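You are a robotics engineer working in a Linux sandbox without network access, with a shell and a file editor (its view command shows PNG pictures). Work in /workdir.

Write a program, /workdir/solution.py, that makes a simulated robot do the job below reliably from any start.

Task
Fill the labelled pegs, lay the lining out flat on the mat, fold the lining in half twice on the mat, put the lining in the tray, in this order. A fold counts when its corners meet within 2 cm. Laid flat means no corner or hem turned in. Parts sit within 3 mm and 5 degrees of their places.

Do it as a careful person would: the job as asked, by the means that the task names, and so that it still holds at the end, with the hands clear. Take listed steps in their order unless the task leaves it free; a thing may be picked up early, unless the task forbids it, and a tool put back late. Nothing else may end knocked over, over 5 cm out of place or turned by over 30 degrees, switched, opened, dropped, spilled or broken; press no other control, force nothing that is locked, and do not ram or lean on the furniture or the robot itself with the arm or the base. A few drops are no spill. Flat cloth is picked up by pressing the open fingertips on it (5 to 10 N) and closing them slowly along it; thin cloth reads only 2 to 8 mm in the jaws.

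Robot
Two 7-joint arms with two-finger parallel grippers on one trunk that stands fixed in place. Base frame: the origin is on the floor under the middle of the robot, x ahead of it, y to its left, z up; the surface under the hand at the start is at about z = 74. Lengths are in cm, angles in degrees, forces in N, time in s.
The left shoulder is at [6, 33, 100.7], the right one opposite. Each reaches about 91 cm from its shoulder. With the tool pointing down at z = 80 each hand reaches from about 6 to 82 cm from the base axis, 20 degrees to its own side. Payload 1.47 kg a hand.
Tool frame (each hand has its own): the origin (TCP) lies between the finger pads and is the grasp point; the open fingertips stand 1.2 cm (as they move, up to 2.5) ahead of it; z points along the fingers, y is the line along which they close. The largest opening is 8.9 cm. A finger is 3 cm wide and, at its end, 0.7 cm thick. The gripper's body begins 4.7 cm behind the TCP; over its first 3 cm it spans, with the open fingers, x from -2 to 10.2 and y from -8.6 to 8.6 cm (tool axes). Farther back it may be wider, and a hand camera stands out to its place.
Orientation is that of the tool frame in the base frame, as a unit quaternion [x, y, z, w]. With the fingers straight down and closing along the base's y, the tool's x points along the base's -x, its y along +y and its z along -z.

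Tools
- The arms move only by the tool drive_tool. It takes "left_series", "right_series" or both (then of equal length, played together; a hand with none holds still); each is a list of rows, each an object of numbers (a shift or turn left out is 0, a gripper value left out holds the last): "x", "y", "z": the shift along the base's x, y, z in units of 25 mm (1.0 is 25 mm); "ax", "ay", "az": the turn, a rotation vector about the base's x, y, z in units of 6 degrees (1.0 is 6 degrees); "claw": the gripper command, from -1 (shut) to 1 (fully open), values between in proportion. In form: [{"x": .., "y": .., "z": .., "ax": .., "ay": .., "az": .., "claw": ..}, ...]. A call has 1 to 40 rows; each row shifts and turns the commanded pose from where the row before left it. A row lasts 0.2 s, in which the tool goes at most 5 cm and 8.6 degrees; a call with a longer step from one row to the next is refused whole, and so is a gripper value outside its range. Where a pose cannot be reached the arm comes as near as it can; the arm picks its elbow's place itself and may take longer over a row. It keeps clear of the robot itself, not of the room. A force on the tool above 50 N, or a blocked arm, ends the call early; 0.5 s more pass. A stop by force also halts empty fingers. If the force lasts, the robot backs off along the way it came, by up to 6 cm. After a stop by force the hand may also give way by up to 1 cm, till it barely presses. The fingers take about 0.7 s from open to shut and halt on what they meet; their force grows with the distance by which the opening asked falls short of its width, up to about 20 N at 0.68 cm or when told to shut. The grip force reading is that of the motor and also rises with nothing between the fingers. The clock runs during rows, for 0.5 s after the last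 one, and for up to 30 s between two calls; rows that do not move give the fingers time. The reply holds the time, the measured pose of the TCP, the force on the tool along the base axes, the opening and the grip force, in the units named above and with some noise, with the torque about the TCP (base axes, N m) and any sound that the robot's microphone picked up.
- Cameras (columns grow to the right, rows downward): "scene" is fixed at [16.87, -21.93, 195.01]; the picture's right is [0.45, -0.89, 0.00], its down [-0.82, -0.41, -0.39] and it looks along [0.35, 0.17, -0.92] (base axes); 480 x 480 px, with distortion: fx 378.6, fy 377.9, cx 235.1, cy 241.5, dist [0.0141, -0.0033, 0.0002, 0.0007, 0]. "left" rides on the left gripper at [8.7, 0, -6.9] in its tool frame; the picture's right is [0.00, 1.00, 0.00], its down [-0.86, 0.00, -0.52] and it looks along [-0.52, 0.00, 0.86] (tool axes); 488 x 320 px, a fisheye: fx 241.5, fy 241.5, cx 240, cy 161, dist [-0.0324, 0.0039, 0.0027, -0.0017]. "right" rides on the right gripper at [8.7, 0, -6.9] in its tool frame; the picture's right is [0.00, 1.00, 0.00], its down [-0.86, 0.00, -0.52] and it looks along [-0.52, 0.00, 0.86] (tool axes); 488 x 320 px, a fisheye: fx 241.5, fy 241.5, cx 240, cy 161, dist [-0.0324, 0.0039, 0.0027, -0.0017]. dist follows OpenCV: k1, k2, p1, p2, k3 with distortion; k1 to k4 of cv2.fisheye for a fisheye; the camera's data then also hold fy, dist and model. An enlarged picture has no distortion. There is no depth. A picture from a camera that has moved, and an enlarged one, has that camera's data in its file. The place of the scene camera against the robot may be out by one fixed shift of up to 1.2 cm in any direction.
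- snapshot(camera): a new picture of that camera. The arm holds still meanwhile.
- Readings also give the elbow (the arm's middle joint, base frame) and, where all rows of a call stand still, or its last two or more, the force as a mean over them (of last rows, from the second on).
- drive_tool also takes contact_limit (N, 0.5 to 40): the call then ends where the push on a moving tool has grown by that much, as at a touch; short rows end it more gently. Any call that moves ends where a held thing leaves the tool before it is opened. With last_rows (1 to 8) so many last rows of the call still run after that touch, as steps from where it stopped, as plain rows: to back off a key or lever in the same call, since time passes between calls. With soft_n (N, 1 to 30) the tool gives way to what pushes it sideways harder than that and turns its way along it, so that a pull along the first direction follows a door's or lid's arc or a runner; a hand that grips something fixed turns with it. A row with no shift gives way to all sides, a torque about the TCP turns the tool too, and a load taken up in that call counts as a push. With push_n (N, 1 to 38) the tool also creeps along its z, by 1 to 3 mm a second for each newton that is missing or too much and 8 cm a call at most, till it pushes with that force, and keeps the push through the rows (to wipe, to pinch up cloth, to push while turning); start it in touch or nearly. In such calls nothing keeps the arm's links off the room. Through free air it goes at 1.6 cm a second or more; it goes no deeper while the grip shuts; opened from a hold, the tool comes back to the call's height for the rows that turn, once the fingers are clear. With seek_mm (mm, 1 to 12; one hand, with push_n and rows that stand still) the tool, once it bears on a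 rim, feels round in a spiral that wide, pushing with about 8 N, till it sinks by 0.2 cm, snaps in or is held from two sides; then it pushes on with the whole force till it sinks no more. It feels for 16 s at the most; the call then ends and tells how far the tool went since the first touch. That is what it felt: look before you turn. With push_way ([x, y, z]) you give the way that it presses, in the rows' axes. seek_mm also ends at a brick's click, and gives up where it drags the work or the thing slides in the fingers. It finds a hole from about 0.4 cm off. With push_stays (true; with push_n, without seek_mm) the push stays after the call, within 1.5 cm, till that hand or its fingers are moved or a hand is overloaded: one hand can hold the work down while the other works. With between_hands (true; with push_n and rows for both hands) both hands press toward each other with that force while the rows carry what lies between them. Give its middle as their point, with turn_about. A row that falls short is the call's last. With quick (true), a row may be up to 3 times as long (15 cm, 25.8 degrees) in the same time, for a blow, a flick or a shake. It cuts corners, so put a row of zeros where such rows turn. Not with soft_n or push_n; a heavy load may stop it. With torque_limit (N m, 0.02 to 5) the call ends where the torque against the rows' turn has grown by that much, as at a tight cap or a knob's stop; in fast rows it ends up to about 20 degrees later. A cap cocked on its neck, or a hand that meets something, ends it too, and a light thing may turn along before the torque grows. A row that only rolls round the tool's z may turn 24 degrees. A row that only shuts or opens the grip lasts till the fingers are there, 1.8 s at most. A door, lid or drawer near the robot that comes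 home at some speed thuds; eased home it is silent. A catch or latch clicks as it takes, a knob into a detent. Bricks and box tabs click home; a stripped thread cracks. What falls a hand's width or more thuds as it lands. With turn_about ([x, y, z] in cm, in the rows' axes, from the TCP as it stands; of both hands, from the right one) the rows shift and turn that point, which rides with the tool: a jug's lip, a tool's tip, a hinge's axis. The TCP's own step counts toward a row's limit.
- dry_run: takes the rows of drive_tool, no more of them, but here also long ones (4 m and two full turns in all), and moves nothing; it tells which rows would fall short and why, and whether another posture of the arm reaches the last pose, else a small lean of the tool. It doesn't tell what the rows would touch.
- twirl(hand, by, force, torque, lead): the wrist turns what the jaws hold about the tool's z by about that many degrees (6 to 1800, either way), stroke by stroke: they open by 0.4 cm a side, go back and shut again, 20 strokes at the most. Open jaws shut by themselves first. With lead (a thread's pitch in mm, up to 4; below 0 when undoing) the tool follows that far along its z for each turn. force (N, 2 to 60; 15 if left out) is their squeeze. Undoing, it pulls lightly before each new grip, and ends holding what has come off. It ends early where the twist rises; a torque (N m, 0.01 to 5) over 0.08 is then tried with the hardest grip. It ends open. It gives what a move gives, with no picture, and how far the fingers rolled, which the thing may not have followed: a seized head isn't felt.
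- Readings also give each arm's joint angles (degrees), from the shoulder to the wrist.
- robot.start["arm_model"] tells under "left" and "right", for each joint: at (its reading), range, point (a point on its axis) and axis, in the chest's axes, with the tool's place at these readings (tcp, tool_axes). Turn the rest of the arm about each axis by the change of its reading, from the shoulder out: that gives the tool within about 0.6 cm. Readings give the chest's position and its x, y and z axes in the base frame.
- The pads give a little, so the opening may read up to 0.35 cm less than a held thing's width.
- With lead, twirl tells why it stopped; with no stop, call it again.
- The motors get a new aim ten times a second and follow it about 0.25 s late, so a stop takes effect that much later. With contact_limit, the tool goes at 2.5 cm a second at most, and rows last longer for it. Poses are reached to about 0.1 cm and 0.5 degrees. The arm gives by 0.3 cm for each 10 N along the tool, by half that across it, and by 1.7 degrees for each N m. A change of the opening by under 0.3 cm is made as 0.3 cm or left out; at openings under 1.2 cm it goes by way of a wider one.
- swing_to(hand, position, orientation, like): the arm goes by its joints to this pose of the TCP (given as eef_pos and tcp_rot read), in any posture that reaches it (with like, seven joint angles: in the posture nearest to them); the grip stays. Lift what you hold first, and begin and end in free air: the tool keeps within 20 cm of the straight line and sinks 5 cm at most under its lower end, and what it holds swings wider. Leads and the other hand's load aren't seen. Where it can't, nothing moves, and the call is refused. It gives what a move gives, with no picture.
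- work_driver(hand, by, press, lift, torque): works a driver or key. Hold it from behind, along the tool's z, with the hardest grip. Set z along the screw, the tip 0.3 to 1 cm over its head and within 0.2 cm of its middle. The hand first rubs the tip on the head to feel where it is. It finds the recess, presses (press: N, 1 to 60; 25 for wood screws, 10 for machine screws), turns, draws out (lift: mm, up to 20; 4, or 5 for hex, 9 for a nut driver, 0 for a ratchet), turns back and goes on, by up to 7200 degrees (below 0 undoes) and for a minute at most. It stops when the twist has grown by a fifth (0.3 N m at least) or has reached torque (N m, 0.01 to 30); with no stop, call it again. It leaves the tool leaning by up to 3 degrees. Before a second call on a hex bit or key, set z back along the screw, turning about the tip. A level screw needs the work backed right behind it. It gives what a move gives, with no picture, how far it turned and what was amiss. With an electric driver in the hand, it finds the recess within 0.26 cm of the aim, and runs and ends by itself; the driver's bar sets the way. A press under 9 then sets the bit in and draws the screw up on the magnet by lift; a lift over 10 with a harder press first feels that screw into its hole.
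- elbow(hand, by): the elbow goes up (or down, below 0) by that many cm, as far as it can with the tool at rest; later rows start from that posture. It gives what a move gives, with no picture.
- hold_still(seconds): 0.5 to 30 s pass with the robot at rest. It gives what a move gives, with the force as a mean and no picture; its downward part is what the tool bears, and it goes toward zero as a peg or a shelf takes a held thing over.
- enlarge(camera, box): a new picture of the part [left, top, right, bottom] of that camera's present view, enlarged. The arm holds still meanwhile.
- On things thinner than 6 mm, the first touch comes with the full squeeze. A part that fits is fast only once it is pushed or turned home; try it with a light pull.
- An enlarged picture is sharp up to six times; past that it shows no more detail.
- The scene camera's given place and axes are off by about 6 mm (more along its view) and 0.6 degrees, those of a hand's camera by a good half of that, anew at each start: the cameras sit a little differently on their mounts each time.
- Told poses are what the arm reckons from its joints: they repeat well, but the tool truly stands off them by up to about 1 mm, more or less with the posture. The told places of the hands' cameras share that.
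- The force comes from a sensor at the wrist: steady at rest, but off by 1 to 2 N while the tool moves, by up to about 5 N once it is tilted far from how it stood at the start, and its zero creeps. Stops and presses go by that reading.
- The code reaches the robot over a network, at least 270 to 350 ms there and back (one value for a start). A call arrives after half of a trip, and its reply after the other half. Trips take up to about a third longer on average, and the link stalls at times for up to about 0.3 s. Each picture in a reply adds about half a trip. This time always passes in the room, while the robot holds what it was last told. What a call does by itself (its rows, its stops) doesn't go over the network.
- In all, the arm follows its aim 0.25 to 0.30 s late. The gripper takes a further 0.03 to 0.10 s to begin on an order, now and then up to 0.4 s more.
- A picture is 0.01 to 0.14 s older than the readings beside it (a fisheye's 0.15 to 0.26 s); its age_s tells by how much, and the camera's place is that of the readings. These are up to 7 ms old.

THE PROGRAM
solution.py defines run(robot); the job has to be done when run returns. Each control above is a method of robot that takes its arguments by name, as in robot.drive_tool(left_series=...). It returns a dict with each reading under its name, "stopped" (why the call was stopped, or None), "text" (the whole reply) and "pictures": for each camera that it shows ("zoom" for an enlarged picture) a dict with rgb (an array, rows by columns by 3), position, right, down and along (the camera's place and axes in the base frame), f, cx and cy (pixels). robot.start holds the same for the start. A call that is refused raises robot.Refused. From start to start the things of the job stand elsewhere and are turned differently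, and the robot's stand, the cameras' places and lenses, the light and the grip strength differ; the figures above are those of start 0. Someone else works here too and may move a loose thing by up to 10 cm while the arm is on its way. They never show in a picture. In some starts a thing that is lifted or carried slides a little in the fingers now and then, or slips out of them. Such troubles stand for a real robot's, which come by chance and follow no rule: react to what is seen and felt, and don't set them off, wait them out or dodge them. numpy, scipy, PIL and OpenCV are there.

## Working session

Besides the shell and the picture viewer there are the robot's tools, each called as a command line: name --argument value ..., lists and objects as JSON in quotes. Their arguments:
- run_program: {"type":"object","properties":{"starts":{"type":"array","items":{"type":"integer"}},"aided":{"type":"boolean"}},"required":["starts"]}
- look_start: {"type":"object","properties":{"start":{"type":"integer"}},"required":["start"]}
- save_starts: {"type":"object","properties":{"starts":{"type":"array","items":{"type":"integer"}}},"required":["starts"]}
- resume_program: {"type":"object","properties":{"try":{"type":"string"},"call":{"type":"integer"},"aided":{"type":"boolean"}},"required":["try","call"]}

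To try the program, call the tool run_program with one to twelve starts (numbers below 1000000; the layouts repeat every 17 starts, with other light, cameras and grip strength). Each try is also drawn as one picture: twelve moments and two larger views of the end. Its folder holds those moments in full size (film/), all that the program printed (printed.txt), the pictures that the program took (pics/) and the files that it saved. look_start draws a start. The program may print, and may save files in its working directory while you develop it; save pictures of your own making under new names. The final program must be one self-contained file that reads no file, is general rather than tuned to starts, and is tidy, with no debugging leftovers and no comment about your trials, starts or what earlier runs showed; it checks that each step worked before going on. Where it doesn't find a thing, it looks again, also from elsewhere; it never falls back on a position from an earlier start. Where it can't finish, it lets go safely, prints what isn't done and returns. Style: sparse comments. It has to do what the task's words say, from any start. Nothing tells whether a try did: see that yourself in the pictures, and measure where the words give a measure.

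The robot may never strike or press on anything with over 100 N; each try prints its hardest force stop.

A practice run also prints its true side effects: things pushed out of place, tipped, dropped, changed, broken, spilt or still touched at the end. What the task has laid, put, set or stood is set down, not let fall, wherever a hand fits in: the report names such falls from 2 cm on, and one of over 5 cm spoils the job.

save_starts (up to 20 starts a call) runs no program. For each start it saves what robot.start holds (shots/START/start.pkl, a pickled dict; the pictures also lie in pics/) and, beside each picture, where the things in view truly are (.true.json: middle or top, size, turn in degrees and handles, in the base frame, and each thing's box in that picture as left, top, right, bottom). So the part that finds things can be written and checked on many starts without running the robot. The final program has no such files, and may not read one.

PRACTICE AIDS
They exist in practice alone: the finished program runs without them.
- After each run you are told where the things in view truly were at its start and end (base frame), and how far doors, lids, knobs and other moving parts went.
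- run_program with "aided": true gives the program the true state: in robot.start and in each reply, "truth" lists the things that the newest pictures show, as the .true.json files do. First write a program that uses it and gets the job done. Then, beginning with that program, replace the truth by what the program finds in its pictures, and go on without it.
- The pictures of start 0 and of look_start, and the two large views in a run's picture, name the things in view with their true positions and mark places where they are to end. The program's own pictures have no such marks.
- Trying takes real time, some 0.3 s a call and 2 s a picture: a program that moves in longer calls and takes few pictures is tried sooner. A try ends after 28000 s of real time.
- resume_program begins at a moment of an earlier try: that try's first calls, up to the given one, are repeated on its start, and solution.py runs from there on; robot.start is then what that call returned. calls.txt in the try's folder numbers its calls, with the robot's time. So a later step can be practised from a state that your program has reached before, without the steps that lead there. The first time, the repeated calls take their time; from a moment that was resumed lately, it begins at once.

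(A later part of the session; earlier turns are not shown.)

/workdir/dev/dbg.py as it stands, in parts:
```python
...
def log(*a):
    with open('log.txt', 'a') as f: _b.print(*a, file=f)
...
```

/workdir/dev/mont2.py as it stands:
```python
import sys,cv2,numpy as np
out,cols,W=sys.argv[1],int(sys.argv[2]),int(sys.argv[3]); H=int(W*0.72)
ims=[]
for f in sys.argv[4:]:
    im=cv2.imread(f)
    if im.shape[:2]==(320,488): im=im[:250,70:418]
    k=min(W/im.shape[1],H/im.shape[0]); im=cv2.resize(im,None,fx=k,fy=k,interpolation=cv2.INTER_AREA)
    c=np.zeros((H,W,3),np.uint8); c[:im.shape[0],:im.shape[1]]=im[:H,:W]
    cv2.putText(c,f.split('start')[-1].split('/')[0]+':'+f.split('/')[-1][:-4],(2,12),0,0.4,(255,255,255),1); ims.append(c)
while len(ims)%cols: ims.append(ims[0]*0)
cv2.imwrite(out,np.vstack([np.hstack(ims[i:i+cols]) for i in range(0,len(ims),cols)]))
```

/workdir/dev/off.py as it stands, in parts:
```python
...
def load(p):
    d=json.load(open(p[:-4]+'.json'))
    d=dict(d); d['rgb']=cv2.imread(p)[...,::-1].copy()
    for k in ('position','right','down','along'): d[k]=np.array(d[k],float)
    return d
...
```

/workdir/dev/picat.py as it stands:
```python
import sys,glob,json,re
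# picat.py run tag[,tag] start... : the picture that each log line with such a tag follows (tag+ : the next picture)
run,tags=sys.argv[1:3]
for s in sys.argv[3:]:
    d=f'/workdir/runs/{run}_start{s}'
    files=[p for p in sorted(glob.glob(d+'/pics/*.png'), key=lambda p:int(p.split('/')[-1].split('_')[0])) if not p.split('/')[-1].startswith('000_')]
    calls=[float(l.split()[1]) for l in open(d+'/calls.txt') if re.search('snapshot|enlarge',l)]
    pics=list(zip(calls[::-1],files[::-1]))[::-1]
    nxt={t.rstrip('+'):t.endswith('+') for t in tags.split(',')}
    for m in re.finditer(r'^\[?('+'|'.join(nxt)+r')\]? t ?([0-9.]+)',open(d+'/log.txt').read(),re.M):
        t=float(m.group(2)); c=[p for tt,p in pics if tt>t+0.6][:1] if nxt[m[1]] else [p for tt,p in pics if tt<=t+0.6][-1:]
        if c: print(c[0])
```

```bash
cd /workdir; sed -n '/^TURNED/,$p' runs/069_start36/log.txt | cut -c1-250; python3 dev/mont2.py tmp/m.png 4 390 $(for r in 069; do ls runs/${r}_start36/pics/*.png | grep -v '/000' | sort -t/ -k4 -n| tail -n 6; done)
```

```text
TURNED t 912.8 gaps [0.3, 1.0, 0.7, 0.6, 0.8, 0.9] open 0.27 top 75.6 [[45.8,-0.9,74.3],[45.7,-0.6,74.2],[45.1,-0.6,74.1],[45.5,-1.1,74.9]]
[crest] t935.4 r345 r[  37.6  -18.7   77.1 -180.8] F[ 0.8 -1.4  6. ] w0.49/7.6 [[45.8,-1.0,74.3],[45.6,-0.7,74.2],[45.1,-0.7,74.1],[45.5,-1.2,74.9]] 0.26
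[laid] t941.9 r394 r[  37.2  -51.6   77.5 -180. ] F[ 0.1  0.7 -0.2] w0.43/6.3 [[45.1,-31.5,74.8],[44.9,-31.5,74.7],[44.5,-31.5,74.6],[45.1,-32.0,75.4]] 0.25
TRAY t 951.5 gaps [0.2, 1.1, 0.8, 0.4, 0.6, 0.9] open 0.26 top 76.1 [[45.1,-31.5,74.8],[44.9,-31.5,74.7],[44.5,-31.5,74.6],[45.1,-32.0,75.4]]
left [4.3, 34.89, 130.4] [21.3, -14.3, -12.7, 124.1, -0.4, 85.6, -160.5] 962.8
time_s: 966.3 | left_eef_pos: [39.11, 27.88, 100.07] | left_tcp_rot: [-0.087, 0.986, 0.011, -0.139] | left_wrist_force: [-0.1, 0.5, -0.2] | left_torque: [-0.06, 0.0, 0.02] | left_grip_width: 6.99 | left_finger_fo
left [14.52, 55.49, 118.3] [99.4, -57.8, -63.6, 120.6, -37.0, 103.4, -119.3] 966.3
   !! 968.2 left hand out of reach, approached as far as the arm can: row 1
time_s: 968.2 | left_eef_pos: [39.06, 27.82, 100.11] | left_tcp_rot: [-0.087, 0.986, 0.012, -0.139] | left_wrist_force: [-0.5, 0.0, -0.1] | left_torque: [0.0, -0.05, 0.0] | left_grip_width: 6.99 | left_finger_for
left [5.2, 39.19, 129.81] [51.2, -18.3, -38.8, 123.8, -7.1, 86.4, -153.1] 968.2
right [12.39, -32.3, 129.81] [-6.3, 2.5, 15.5, 87.0, 2.2, 106.4, -170.2] 968.2
time_s: 970.9 | left_eef_pos: [39.1, 27.89, 100.09] | left_tcp_rot: [-0.087, 0.986, 0.012, -0.139] | left_wrist_force: [-0.5, 0.3, -0.1] | left_torque: [-0.03, -0.05, 0.01] | left_grip_width: 6.99 | left_finger_f
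right [24.79, -48.5, 117.79] [-50.4, 59.1, 117.1, 82.4, -44.1, 126.9, -124.6] 970.9
   !! 972.7 right hand out of reach, approached as far as the arm can: row 1
time_s: 972.7 | left_eef_pos: [39.09, 27.88, 100.1] | left_tcp_rot: [-0.087, 0.986, 0.012, -0.139] | left_wrist_force: [-0.4, 0.1, 0.0] | left_torque: [-0.02, -0.03, 0.0] | left_grip_width: 6.99 | left_finger_for
right [13.79, -37.61, 128.99] [-65.9, 13.9, 85.6, 86.9, -8.2, 107.1, -159.7] 972.7
```

View /workdir/tmp/m.png

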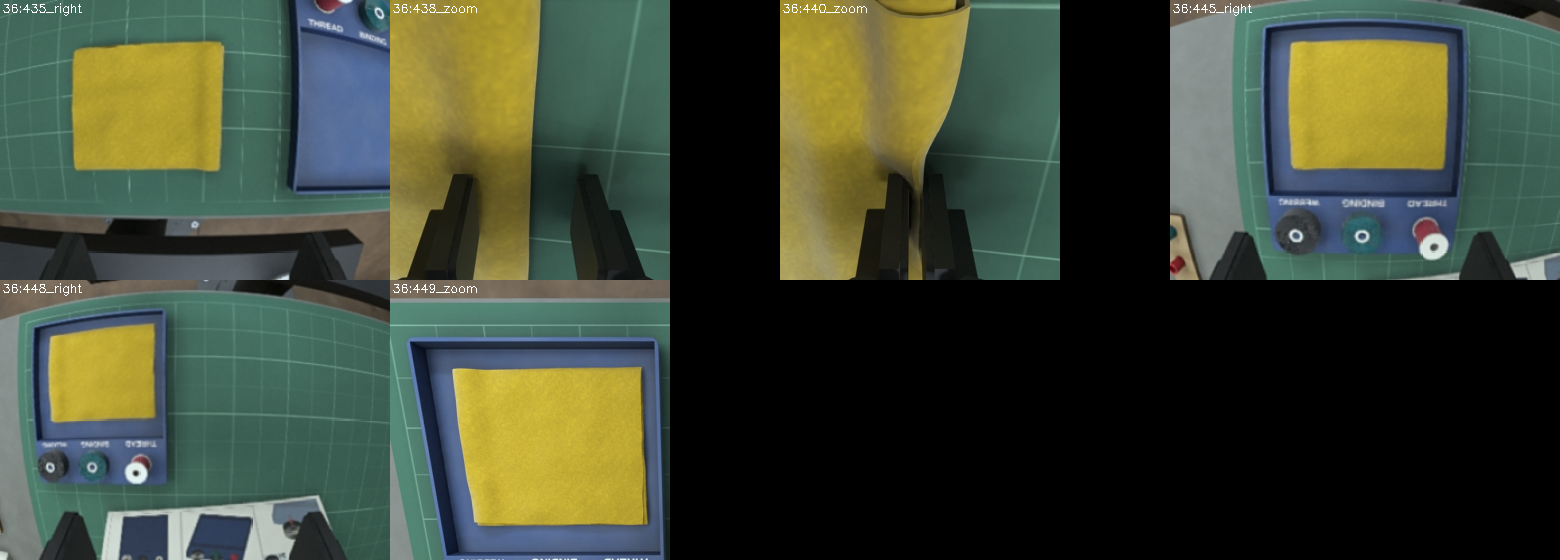

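```bash
cd /workdir
python3 - <<'E'
import pickle,glob
d=pickle.load(open(glob.glob('shots/*/start.pkl')[0],'rb'))
m=d['arm_model']; print(m['left']['range']); print(m['right']['range'])
E
python3 dev/mont2.py tmp/m.png 6 265 $(for s in 34 36 38 41 42 43 44 46 50 37 39 35; do python3 dev/picat.py 062 trailed+,triangle,LOOK $s | head -6; done) ; sed -n '/^def lay_by_hem/,/^def trail/p;/^def open_out/,/^def /p' dev/old2_p5.py
```

```text
[[-175.0, 175.0], [-116.0, 118.0], [-175.0, 175.0], [-3.0, 181.0], [-175.0, 175.0], [-95.0, 178.0], [-175.0, 175.0]]
[[-175.0, 175.0], [-116.0, 118.0], [-175.0, 175.0], [-3.0, 181.0], [-175.0, 175.0], [-95.0, 178.0], [-175.0, 175.0]]
def lay_by_hem(arms, home, gap):
    """Let the lining hang from the hem between the hands, draw it out towards the robot and let go."""
    top = TOUCH + (SHORT if gap > SHORT - 5 else LONG) - INSIDE

    def stop(x, z):
        return abreast(arms, home + [x, 0], gap, z, 45)

    bear(arms, stop(15, top + 2))
    bear(arms, stop(13, top - 1), stop(1, (top + TOUCH) / 2), stop(-9, TOUCH + 6), stop(-12.5, TOUCH + 5), step=2.5)
    unpinch(arms, tip_ways(arms, HANDS))


def trail(arms, home):
def open_out(arms, home, outline):
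    """From any state: the rope's tail is a corner, and the stretched diagonal lays the next corner bare."""
    corner = min(free_corners(arms, "left", outline), key=flaw)
    log('corner', short(corner), round(flaw(corner)))
    pinch(arms, {"left": at_corner(arms, "left", corner, straighter_side(corner), -90)})
    trail(arms, home)
    rep(arms, 'trailed', ['left'])
    held = arms.at("left")[:2]
    corner = max(free_corners(arms, "right", see(arms, "right", home + [2, 2], 104)),
                 key=lambda c: length(c["tip"] - held) - flaw(c) / 8)
    log('tail', short(corner), round(flaw(corner)))
    pinch(arms, {"right": at_corner(arms, "right", corner, straighter_side(corner), 90)})
    gap = tauten(arms, home + [-10, 6], 104)
    for _ in range(2):
        log('gap', round(gap, 1))
        middle = home + [0, gap / 2 - 16]
        bear(arms, abreast(arms, middle + [-12, 0], gap, 104), abreast(arms, middle + [9, 0], gap, 82),
             abreast(arms, middle + [13, 0], gap, TOUCH + 4), step=2.5)
        unpinch(arms, tip_ways(arms, ["left"]))
        held = arms.at("right")[:2]
        corners = free_corners(arms, "left", see(arms, "left", home + [0, 12], 104))
        for c in corners: log('  ', short(c), round(flaw(c)), round(length(c['tip'] - held), 1))
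        rep(arms, 'triangle', [])
        corner = min(corners, key=lambda c: c["tip"][0] + flaw(c) / 2)
        pinch(arms, {"left": at_corner(arms, "left", corner, held - corner["tip"], -45)})
        gap = tauten(arms, home + [4, 2], 104, 45)
        if gap < LONG - 3:
            break
    log('hem gap', round(gap, 1))
    lay_by_hem(arms, home, gap)


def comb(arms, home, right, left):
```

View /workdir/tmp/m.png

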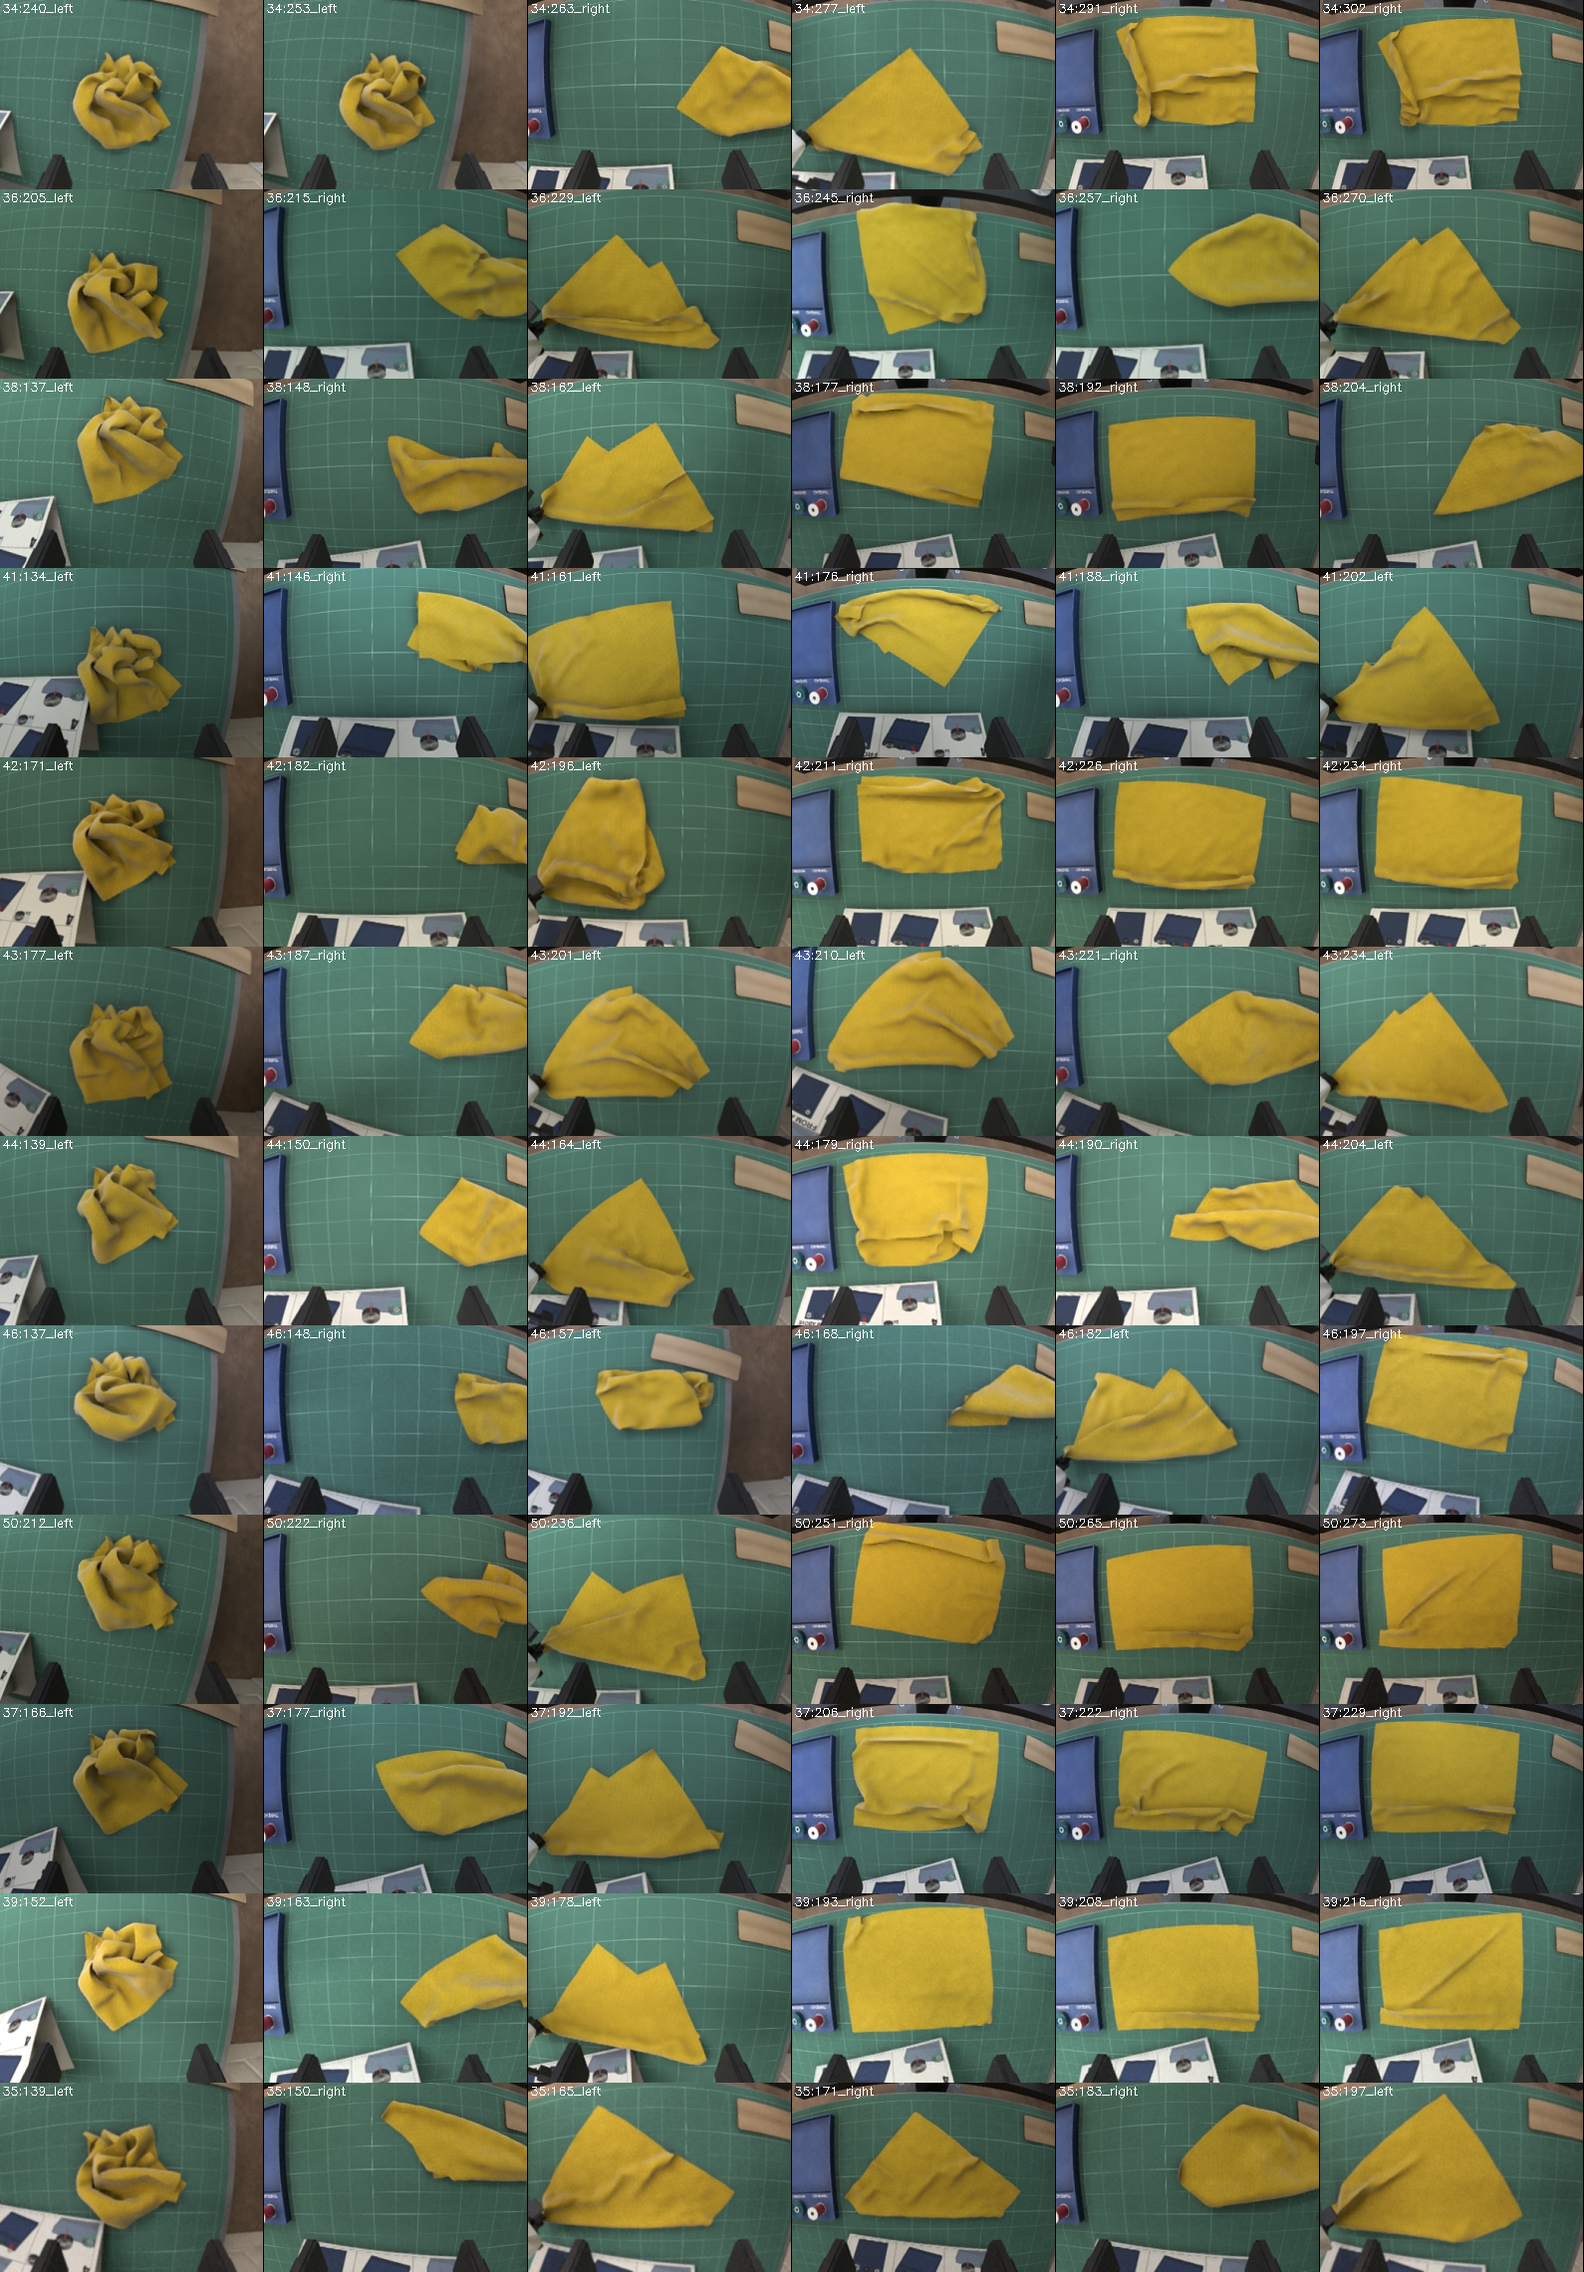

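```bash
cd /workdir; cat > dev/cornerstat.py <<'E'
import sys,re,glob,numpy as np
np.set_printoptions(precision=1,suppress=True,linewidth=200)
for f in sorted(sum([glob.glob(f'runs/{r}_start*/log.txt') for r in sys.argv[1:]],[])):
    for blk in open(f).read().split('[LOOK]')[1:]:
        L=blk.split('\n'); m=re.search(r'(\[\[.*\]\]) (\S+)',L[0]); s=re.search(r"share (\S+) lack (\[.*?\]).*(\['.*'\])",blk)
        if not m or not s or float(m[2])<0.94: continue
        k=np.array(eval(m[1])); c=k[:,:2].mean(0); a=np.degrees(np.arctan2(*(k[:,:2]-c).T[::-1])); k=k[np.argsort((a+180)%360)]
        sides=np.linalg.norm(k[:,:2]-np.roll(k[:,:2],-1,0),axis=1)-[32.3,39.5,32.3,39.5]
        print(f.split('start')[1][:2],L[0].split()[0],m[2],s[1],'d',sides,'z',k[:,2]-74,re.sub(r"[\[\]',]","",s[3]))
E
python3 dev/cornerstat.py 062 063
```

```text
36 t563.7 0.95 0.944 d [-0.9 -0.8 -3.4 -0.3] z [0.1 0.9 0.1 0.6] +0.4/89/0.03 -0.3/85/0.28 +0.1/98/0.14 +0.2/94/0.08
36 t579.5 0.98 0.972 d [-0.7 -0.7 -1.6 -0.2] z [0.1 1.  0.1 0.6] +0.3/89/0.03 -0.3/102/0.21 +0.1/92/0.05 +0.3/93/0.08
36 t608.3 0.98 0.975 d [-0.2 -0.3 -1.6 -0.2] z [0.1 0.9 0.1 0.6] +0.3/90/0.03 +0.1/90/0.07 +0.1/93/0.06 +0.2/94/0.09
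36 t624.6 1.0 0.99 d [-0.4 -0.1 -0.2 -0.1] z [0.1 0.9 0.1 0.5] +0.3/90/0.03 +0.1/89/0.06 +0.3/87/0.03 +0.2/90/0.04
37 t411.2 0.99 0.949 d [ 0.  -0.4  0.1 -0.3] z [0.1 0.7 0.1 0.1] +0.4/87/0.04 +0.3/86/0.03 +0.0/89/0.05 +0.4/83/0.03
37 t428.5 1.0 0.974 d [0.  0.  0.4 0.1] z [0.1 0.7 0.1 0.2] +0.4/88/0.05 +0.3/89/0.03 +0.1/88/0.03 +0.3/88/0.03
38 t772.8 0.99 0.963 d [-2.  -0.4  0.1 -0.1] z [0.6 0.2 0.1 0.1] +0.5/88/0.04 +0.3/92/0.15 +0.4/90/0.06 +0.4/89/0.04
38 t790.7 1.0 0.99 d [-0.5 -0.1 -0.1 -0.1] z [0.5 0.3 0.1 0.1] +0.5/88/0.04 +0.2/89/0.03 +0.4/91/0.07 +0.4/89/0.04
39 t321.1 0.97 0.989 d [-0.2 -0.9 -0.3 -3.2] z [0.1 0.1 0.9 0.2] -0.3/92/0.24 +0.2/90/0.03 +0.6/89/0.08 +0.2/98/0.05
39 t397.6 1.0 0.996 d [ 0.4 -0.1 -0.2 -0.2] z [0.3 0.1 0.6 0.4] +0.2/90/0.05 +0.1/92/0.04 +0.3/90/0.05 +0.2/84/0.03
41 t980.3 0.98 0.946 d [-0.5 -0.8  0.2 -0.3] z [0.4 1.2 0.7 0.4] +0.1/90/0.05 +0.7/85/0.05 +0.2/85/0.03 +0.3/86/0.03
41 t996.5 0.98 0.944 d [-0.2 -0.3 -0.1 -0.6] z [0.5 0.9 0.6 0.5] +0.1/90/0.04 -0.8/78/0.05 +0.1/89/0.04 +0.3/81/0.02
41 t1024.9 0.97 0.943 d [ 0.  -0.2  0.  -0.7] z [0.5 0.9 0.6 0.5] +0.1/90/0.04 -0.6/78/0.03 +0.1/90/0.05 +0.3/82/0.03
41 t1358.0 0.95 0.944 d [-4.6 -0.9 -0.6 -1.6] z [1.3 0.1 1.3 0.6] -1.3/94/0.07 -1.2/75/0.18 +0.3/91/0.05 +0.2/85/0.03
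41 t1374.6 1.0 0.983 d [-1.6 -0.5 -0.4 -1.3] z [1.2 0.1 1.3 0.8] -1.4/91/0.06 +0.7/84/0.03 +0.1/92/0.05 +0.0/89/0.02
41 t1398.5 1.0 0.983 d [-0.8 -0.5 -0.4 -0.6] z [1.7 0.1 1.3 0.8] -0.9/86/0.03 +0.7/85/0.03 +0.0/94/0.04 +0.1/88/0.03
42 t670.6 0.99 0.982 d [-0.2  0.1  0.3 -0.4] z [0.1 0.3 0.2 0.4] +0.5/89/0.03 +0.2/95/0.08 +0.2/90/0.03 +0.1/84/0.04
43 t1531.8 0.99 0.974 d [-1.9 -2.6 -1.5 -1.2] z [0.1 1.6 0.3 1.2] +0.2/90/0.04 -0.8/108/0.10 +0.2/89/0.04 -1.5/87/0.04
43 t1561.6 1.0 0.989 d [-0.9 -1.3 -1.5 -1.3] z [0.1 2.1 0.3 1.2] +0.2/89/0.04 +0.4/96/0.07 +0.1/89/0.04 -1.6/85/0.04
43 t1585.3 1.0 0.991 d [-0.9 -1.3 -0.9 -0.7] z [0.1 2.1 0.3 2. ] +0.2/90/0.04 +0.4/97/0.07 +0.1/90/0.03 -0.8/87/0.04
43 t1654.9 0.99 0.965 d [-1.8 -1.3 -1.5 -1.1] z [0.1 1.8 0.2 1.2] +0.2/91/0.04 -0.5/100/0.15 +0.3/89/0.04 -1.4/89/0.05
43 t1687.7 1.0 0.977 d [-1.2 -1.2 -1.5 -1.2] z [0.1 2.1 0.2 1.2] +0.2/91/0.04 +0.5/93/0.06 +0.4/88/0.03 -1.5/89/0.03
44 t582.4 1.0 0.975 d [ 0.4 -1.4 -1.4  0.1] z [0.1 0.1 0.1 0.4] +0.3/89/0.03 +0.3/87/0.04 -1.6/88/0.03 +0.0/88/0.03
44 t612.1 1.0 0.97 d [ 0.5 -1.5 -1.4  0.2] z [0.1 0.1 0.1 0.4] +0.3/88/0.03 +0.3/87/0.03 -1.7/87/0.03 +0.1/87/0.03
44 t1516.9 0.96 0.959 d [-0.8 -2.6 -6.7 -0.1] z [0.1 1.3 0.1 0.8] +0.4/87/0.03 +0.3/90/0.06 -0.4/103/0.08 +0.1/89/0.04
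44 t1551.0 0.95 0.957 d [-0.6 -2.5 -7.  -0.1] z [0.1 1.3 0.1 0.8] +0.4/87/0.03 +0.3/91/0.06 +0.5/93/0.12 +0.2/90/0.03
46 t410.5 0.96 0.941 d [-2.8 -0.1 -0.1 -0.5] z [0.5 0.4 0.1 1.3] +0.1/96/0.08 -0.3/87/0.15 +0.2/93/0.10 +0.2/87/0.03
46 t427.1 1.0 0.991 d [ 0.2  0.3  0.  -0.3] z [0.5 0.4 0.1 1.3] +0.2/92/0.04 +0.1/89/0.03 +0.1/92/0.07 +0.1/89/0.04
50 t485.9 1.0 0.956 d [ 0.3 -2.9 -2.7 -0.1] z [0.1 0.1 0.1 0.4] +0.4/89/0.03 +0.3/88/0.04 -1.0/112/0.23 +0.4/84/0.03
50 t515.6 0.98 0.952 d [ 0.3 -3.6 -3.4  0. ] z [0.1 0.1 0.3 0.3] +0.4/88/0.03 +0.2/88/0.04 -0.8/116/0.26 +0.4/85/0.04
50 t745.4 0.95 0.921 d [-2.5  0.   0.3 -0.8] z [0.1 0.7 0.1 0.2] +0.7/94/0.05 +0.2/85/0.05 +0.5/86/0.04 +0.4/84/0.02
50 t762.8 1.0 0.972 d [ 0.2  0.2  0.5 -0.2] z [0.1 0.7 0.1 0.2] +0.7/86/0.04 +0.1/91/0.03 +0.6/85/0.05 +0.3/87/0.03
50 t779.2 1.0 0.987 d [ 0.4  0.2  0.2 -0.1] z [0.1 0.7 0.1 0.2] +0.7/86/0.03 +0.0/90/0.06 +0.4/87/0.06 +0.1/88/0.03
50 t485.7 1.0 0.955 d [ 0.3 -2.9 -2.7 -0.1] z [0.1 0.1 0.1 0.4] +0.4/89/0.03 +0.2/87/0.04 -0.9/113/0.24 +0.4/83/0.03
50 t616.3 0.97 0.94 d [-0.8 -0.9  0.2  0. ] z [0.1 0.3 0.1 0.1] +0.5/88/0.03 +0.3/85/0.08 +0.6/83/0.03 +0.2/90/0.03
```

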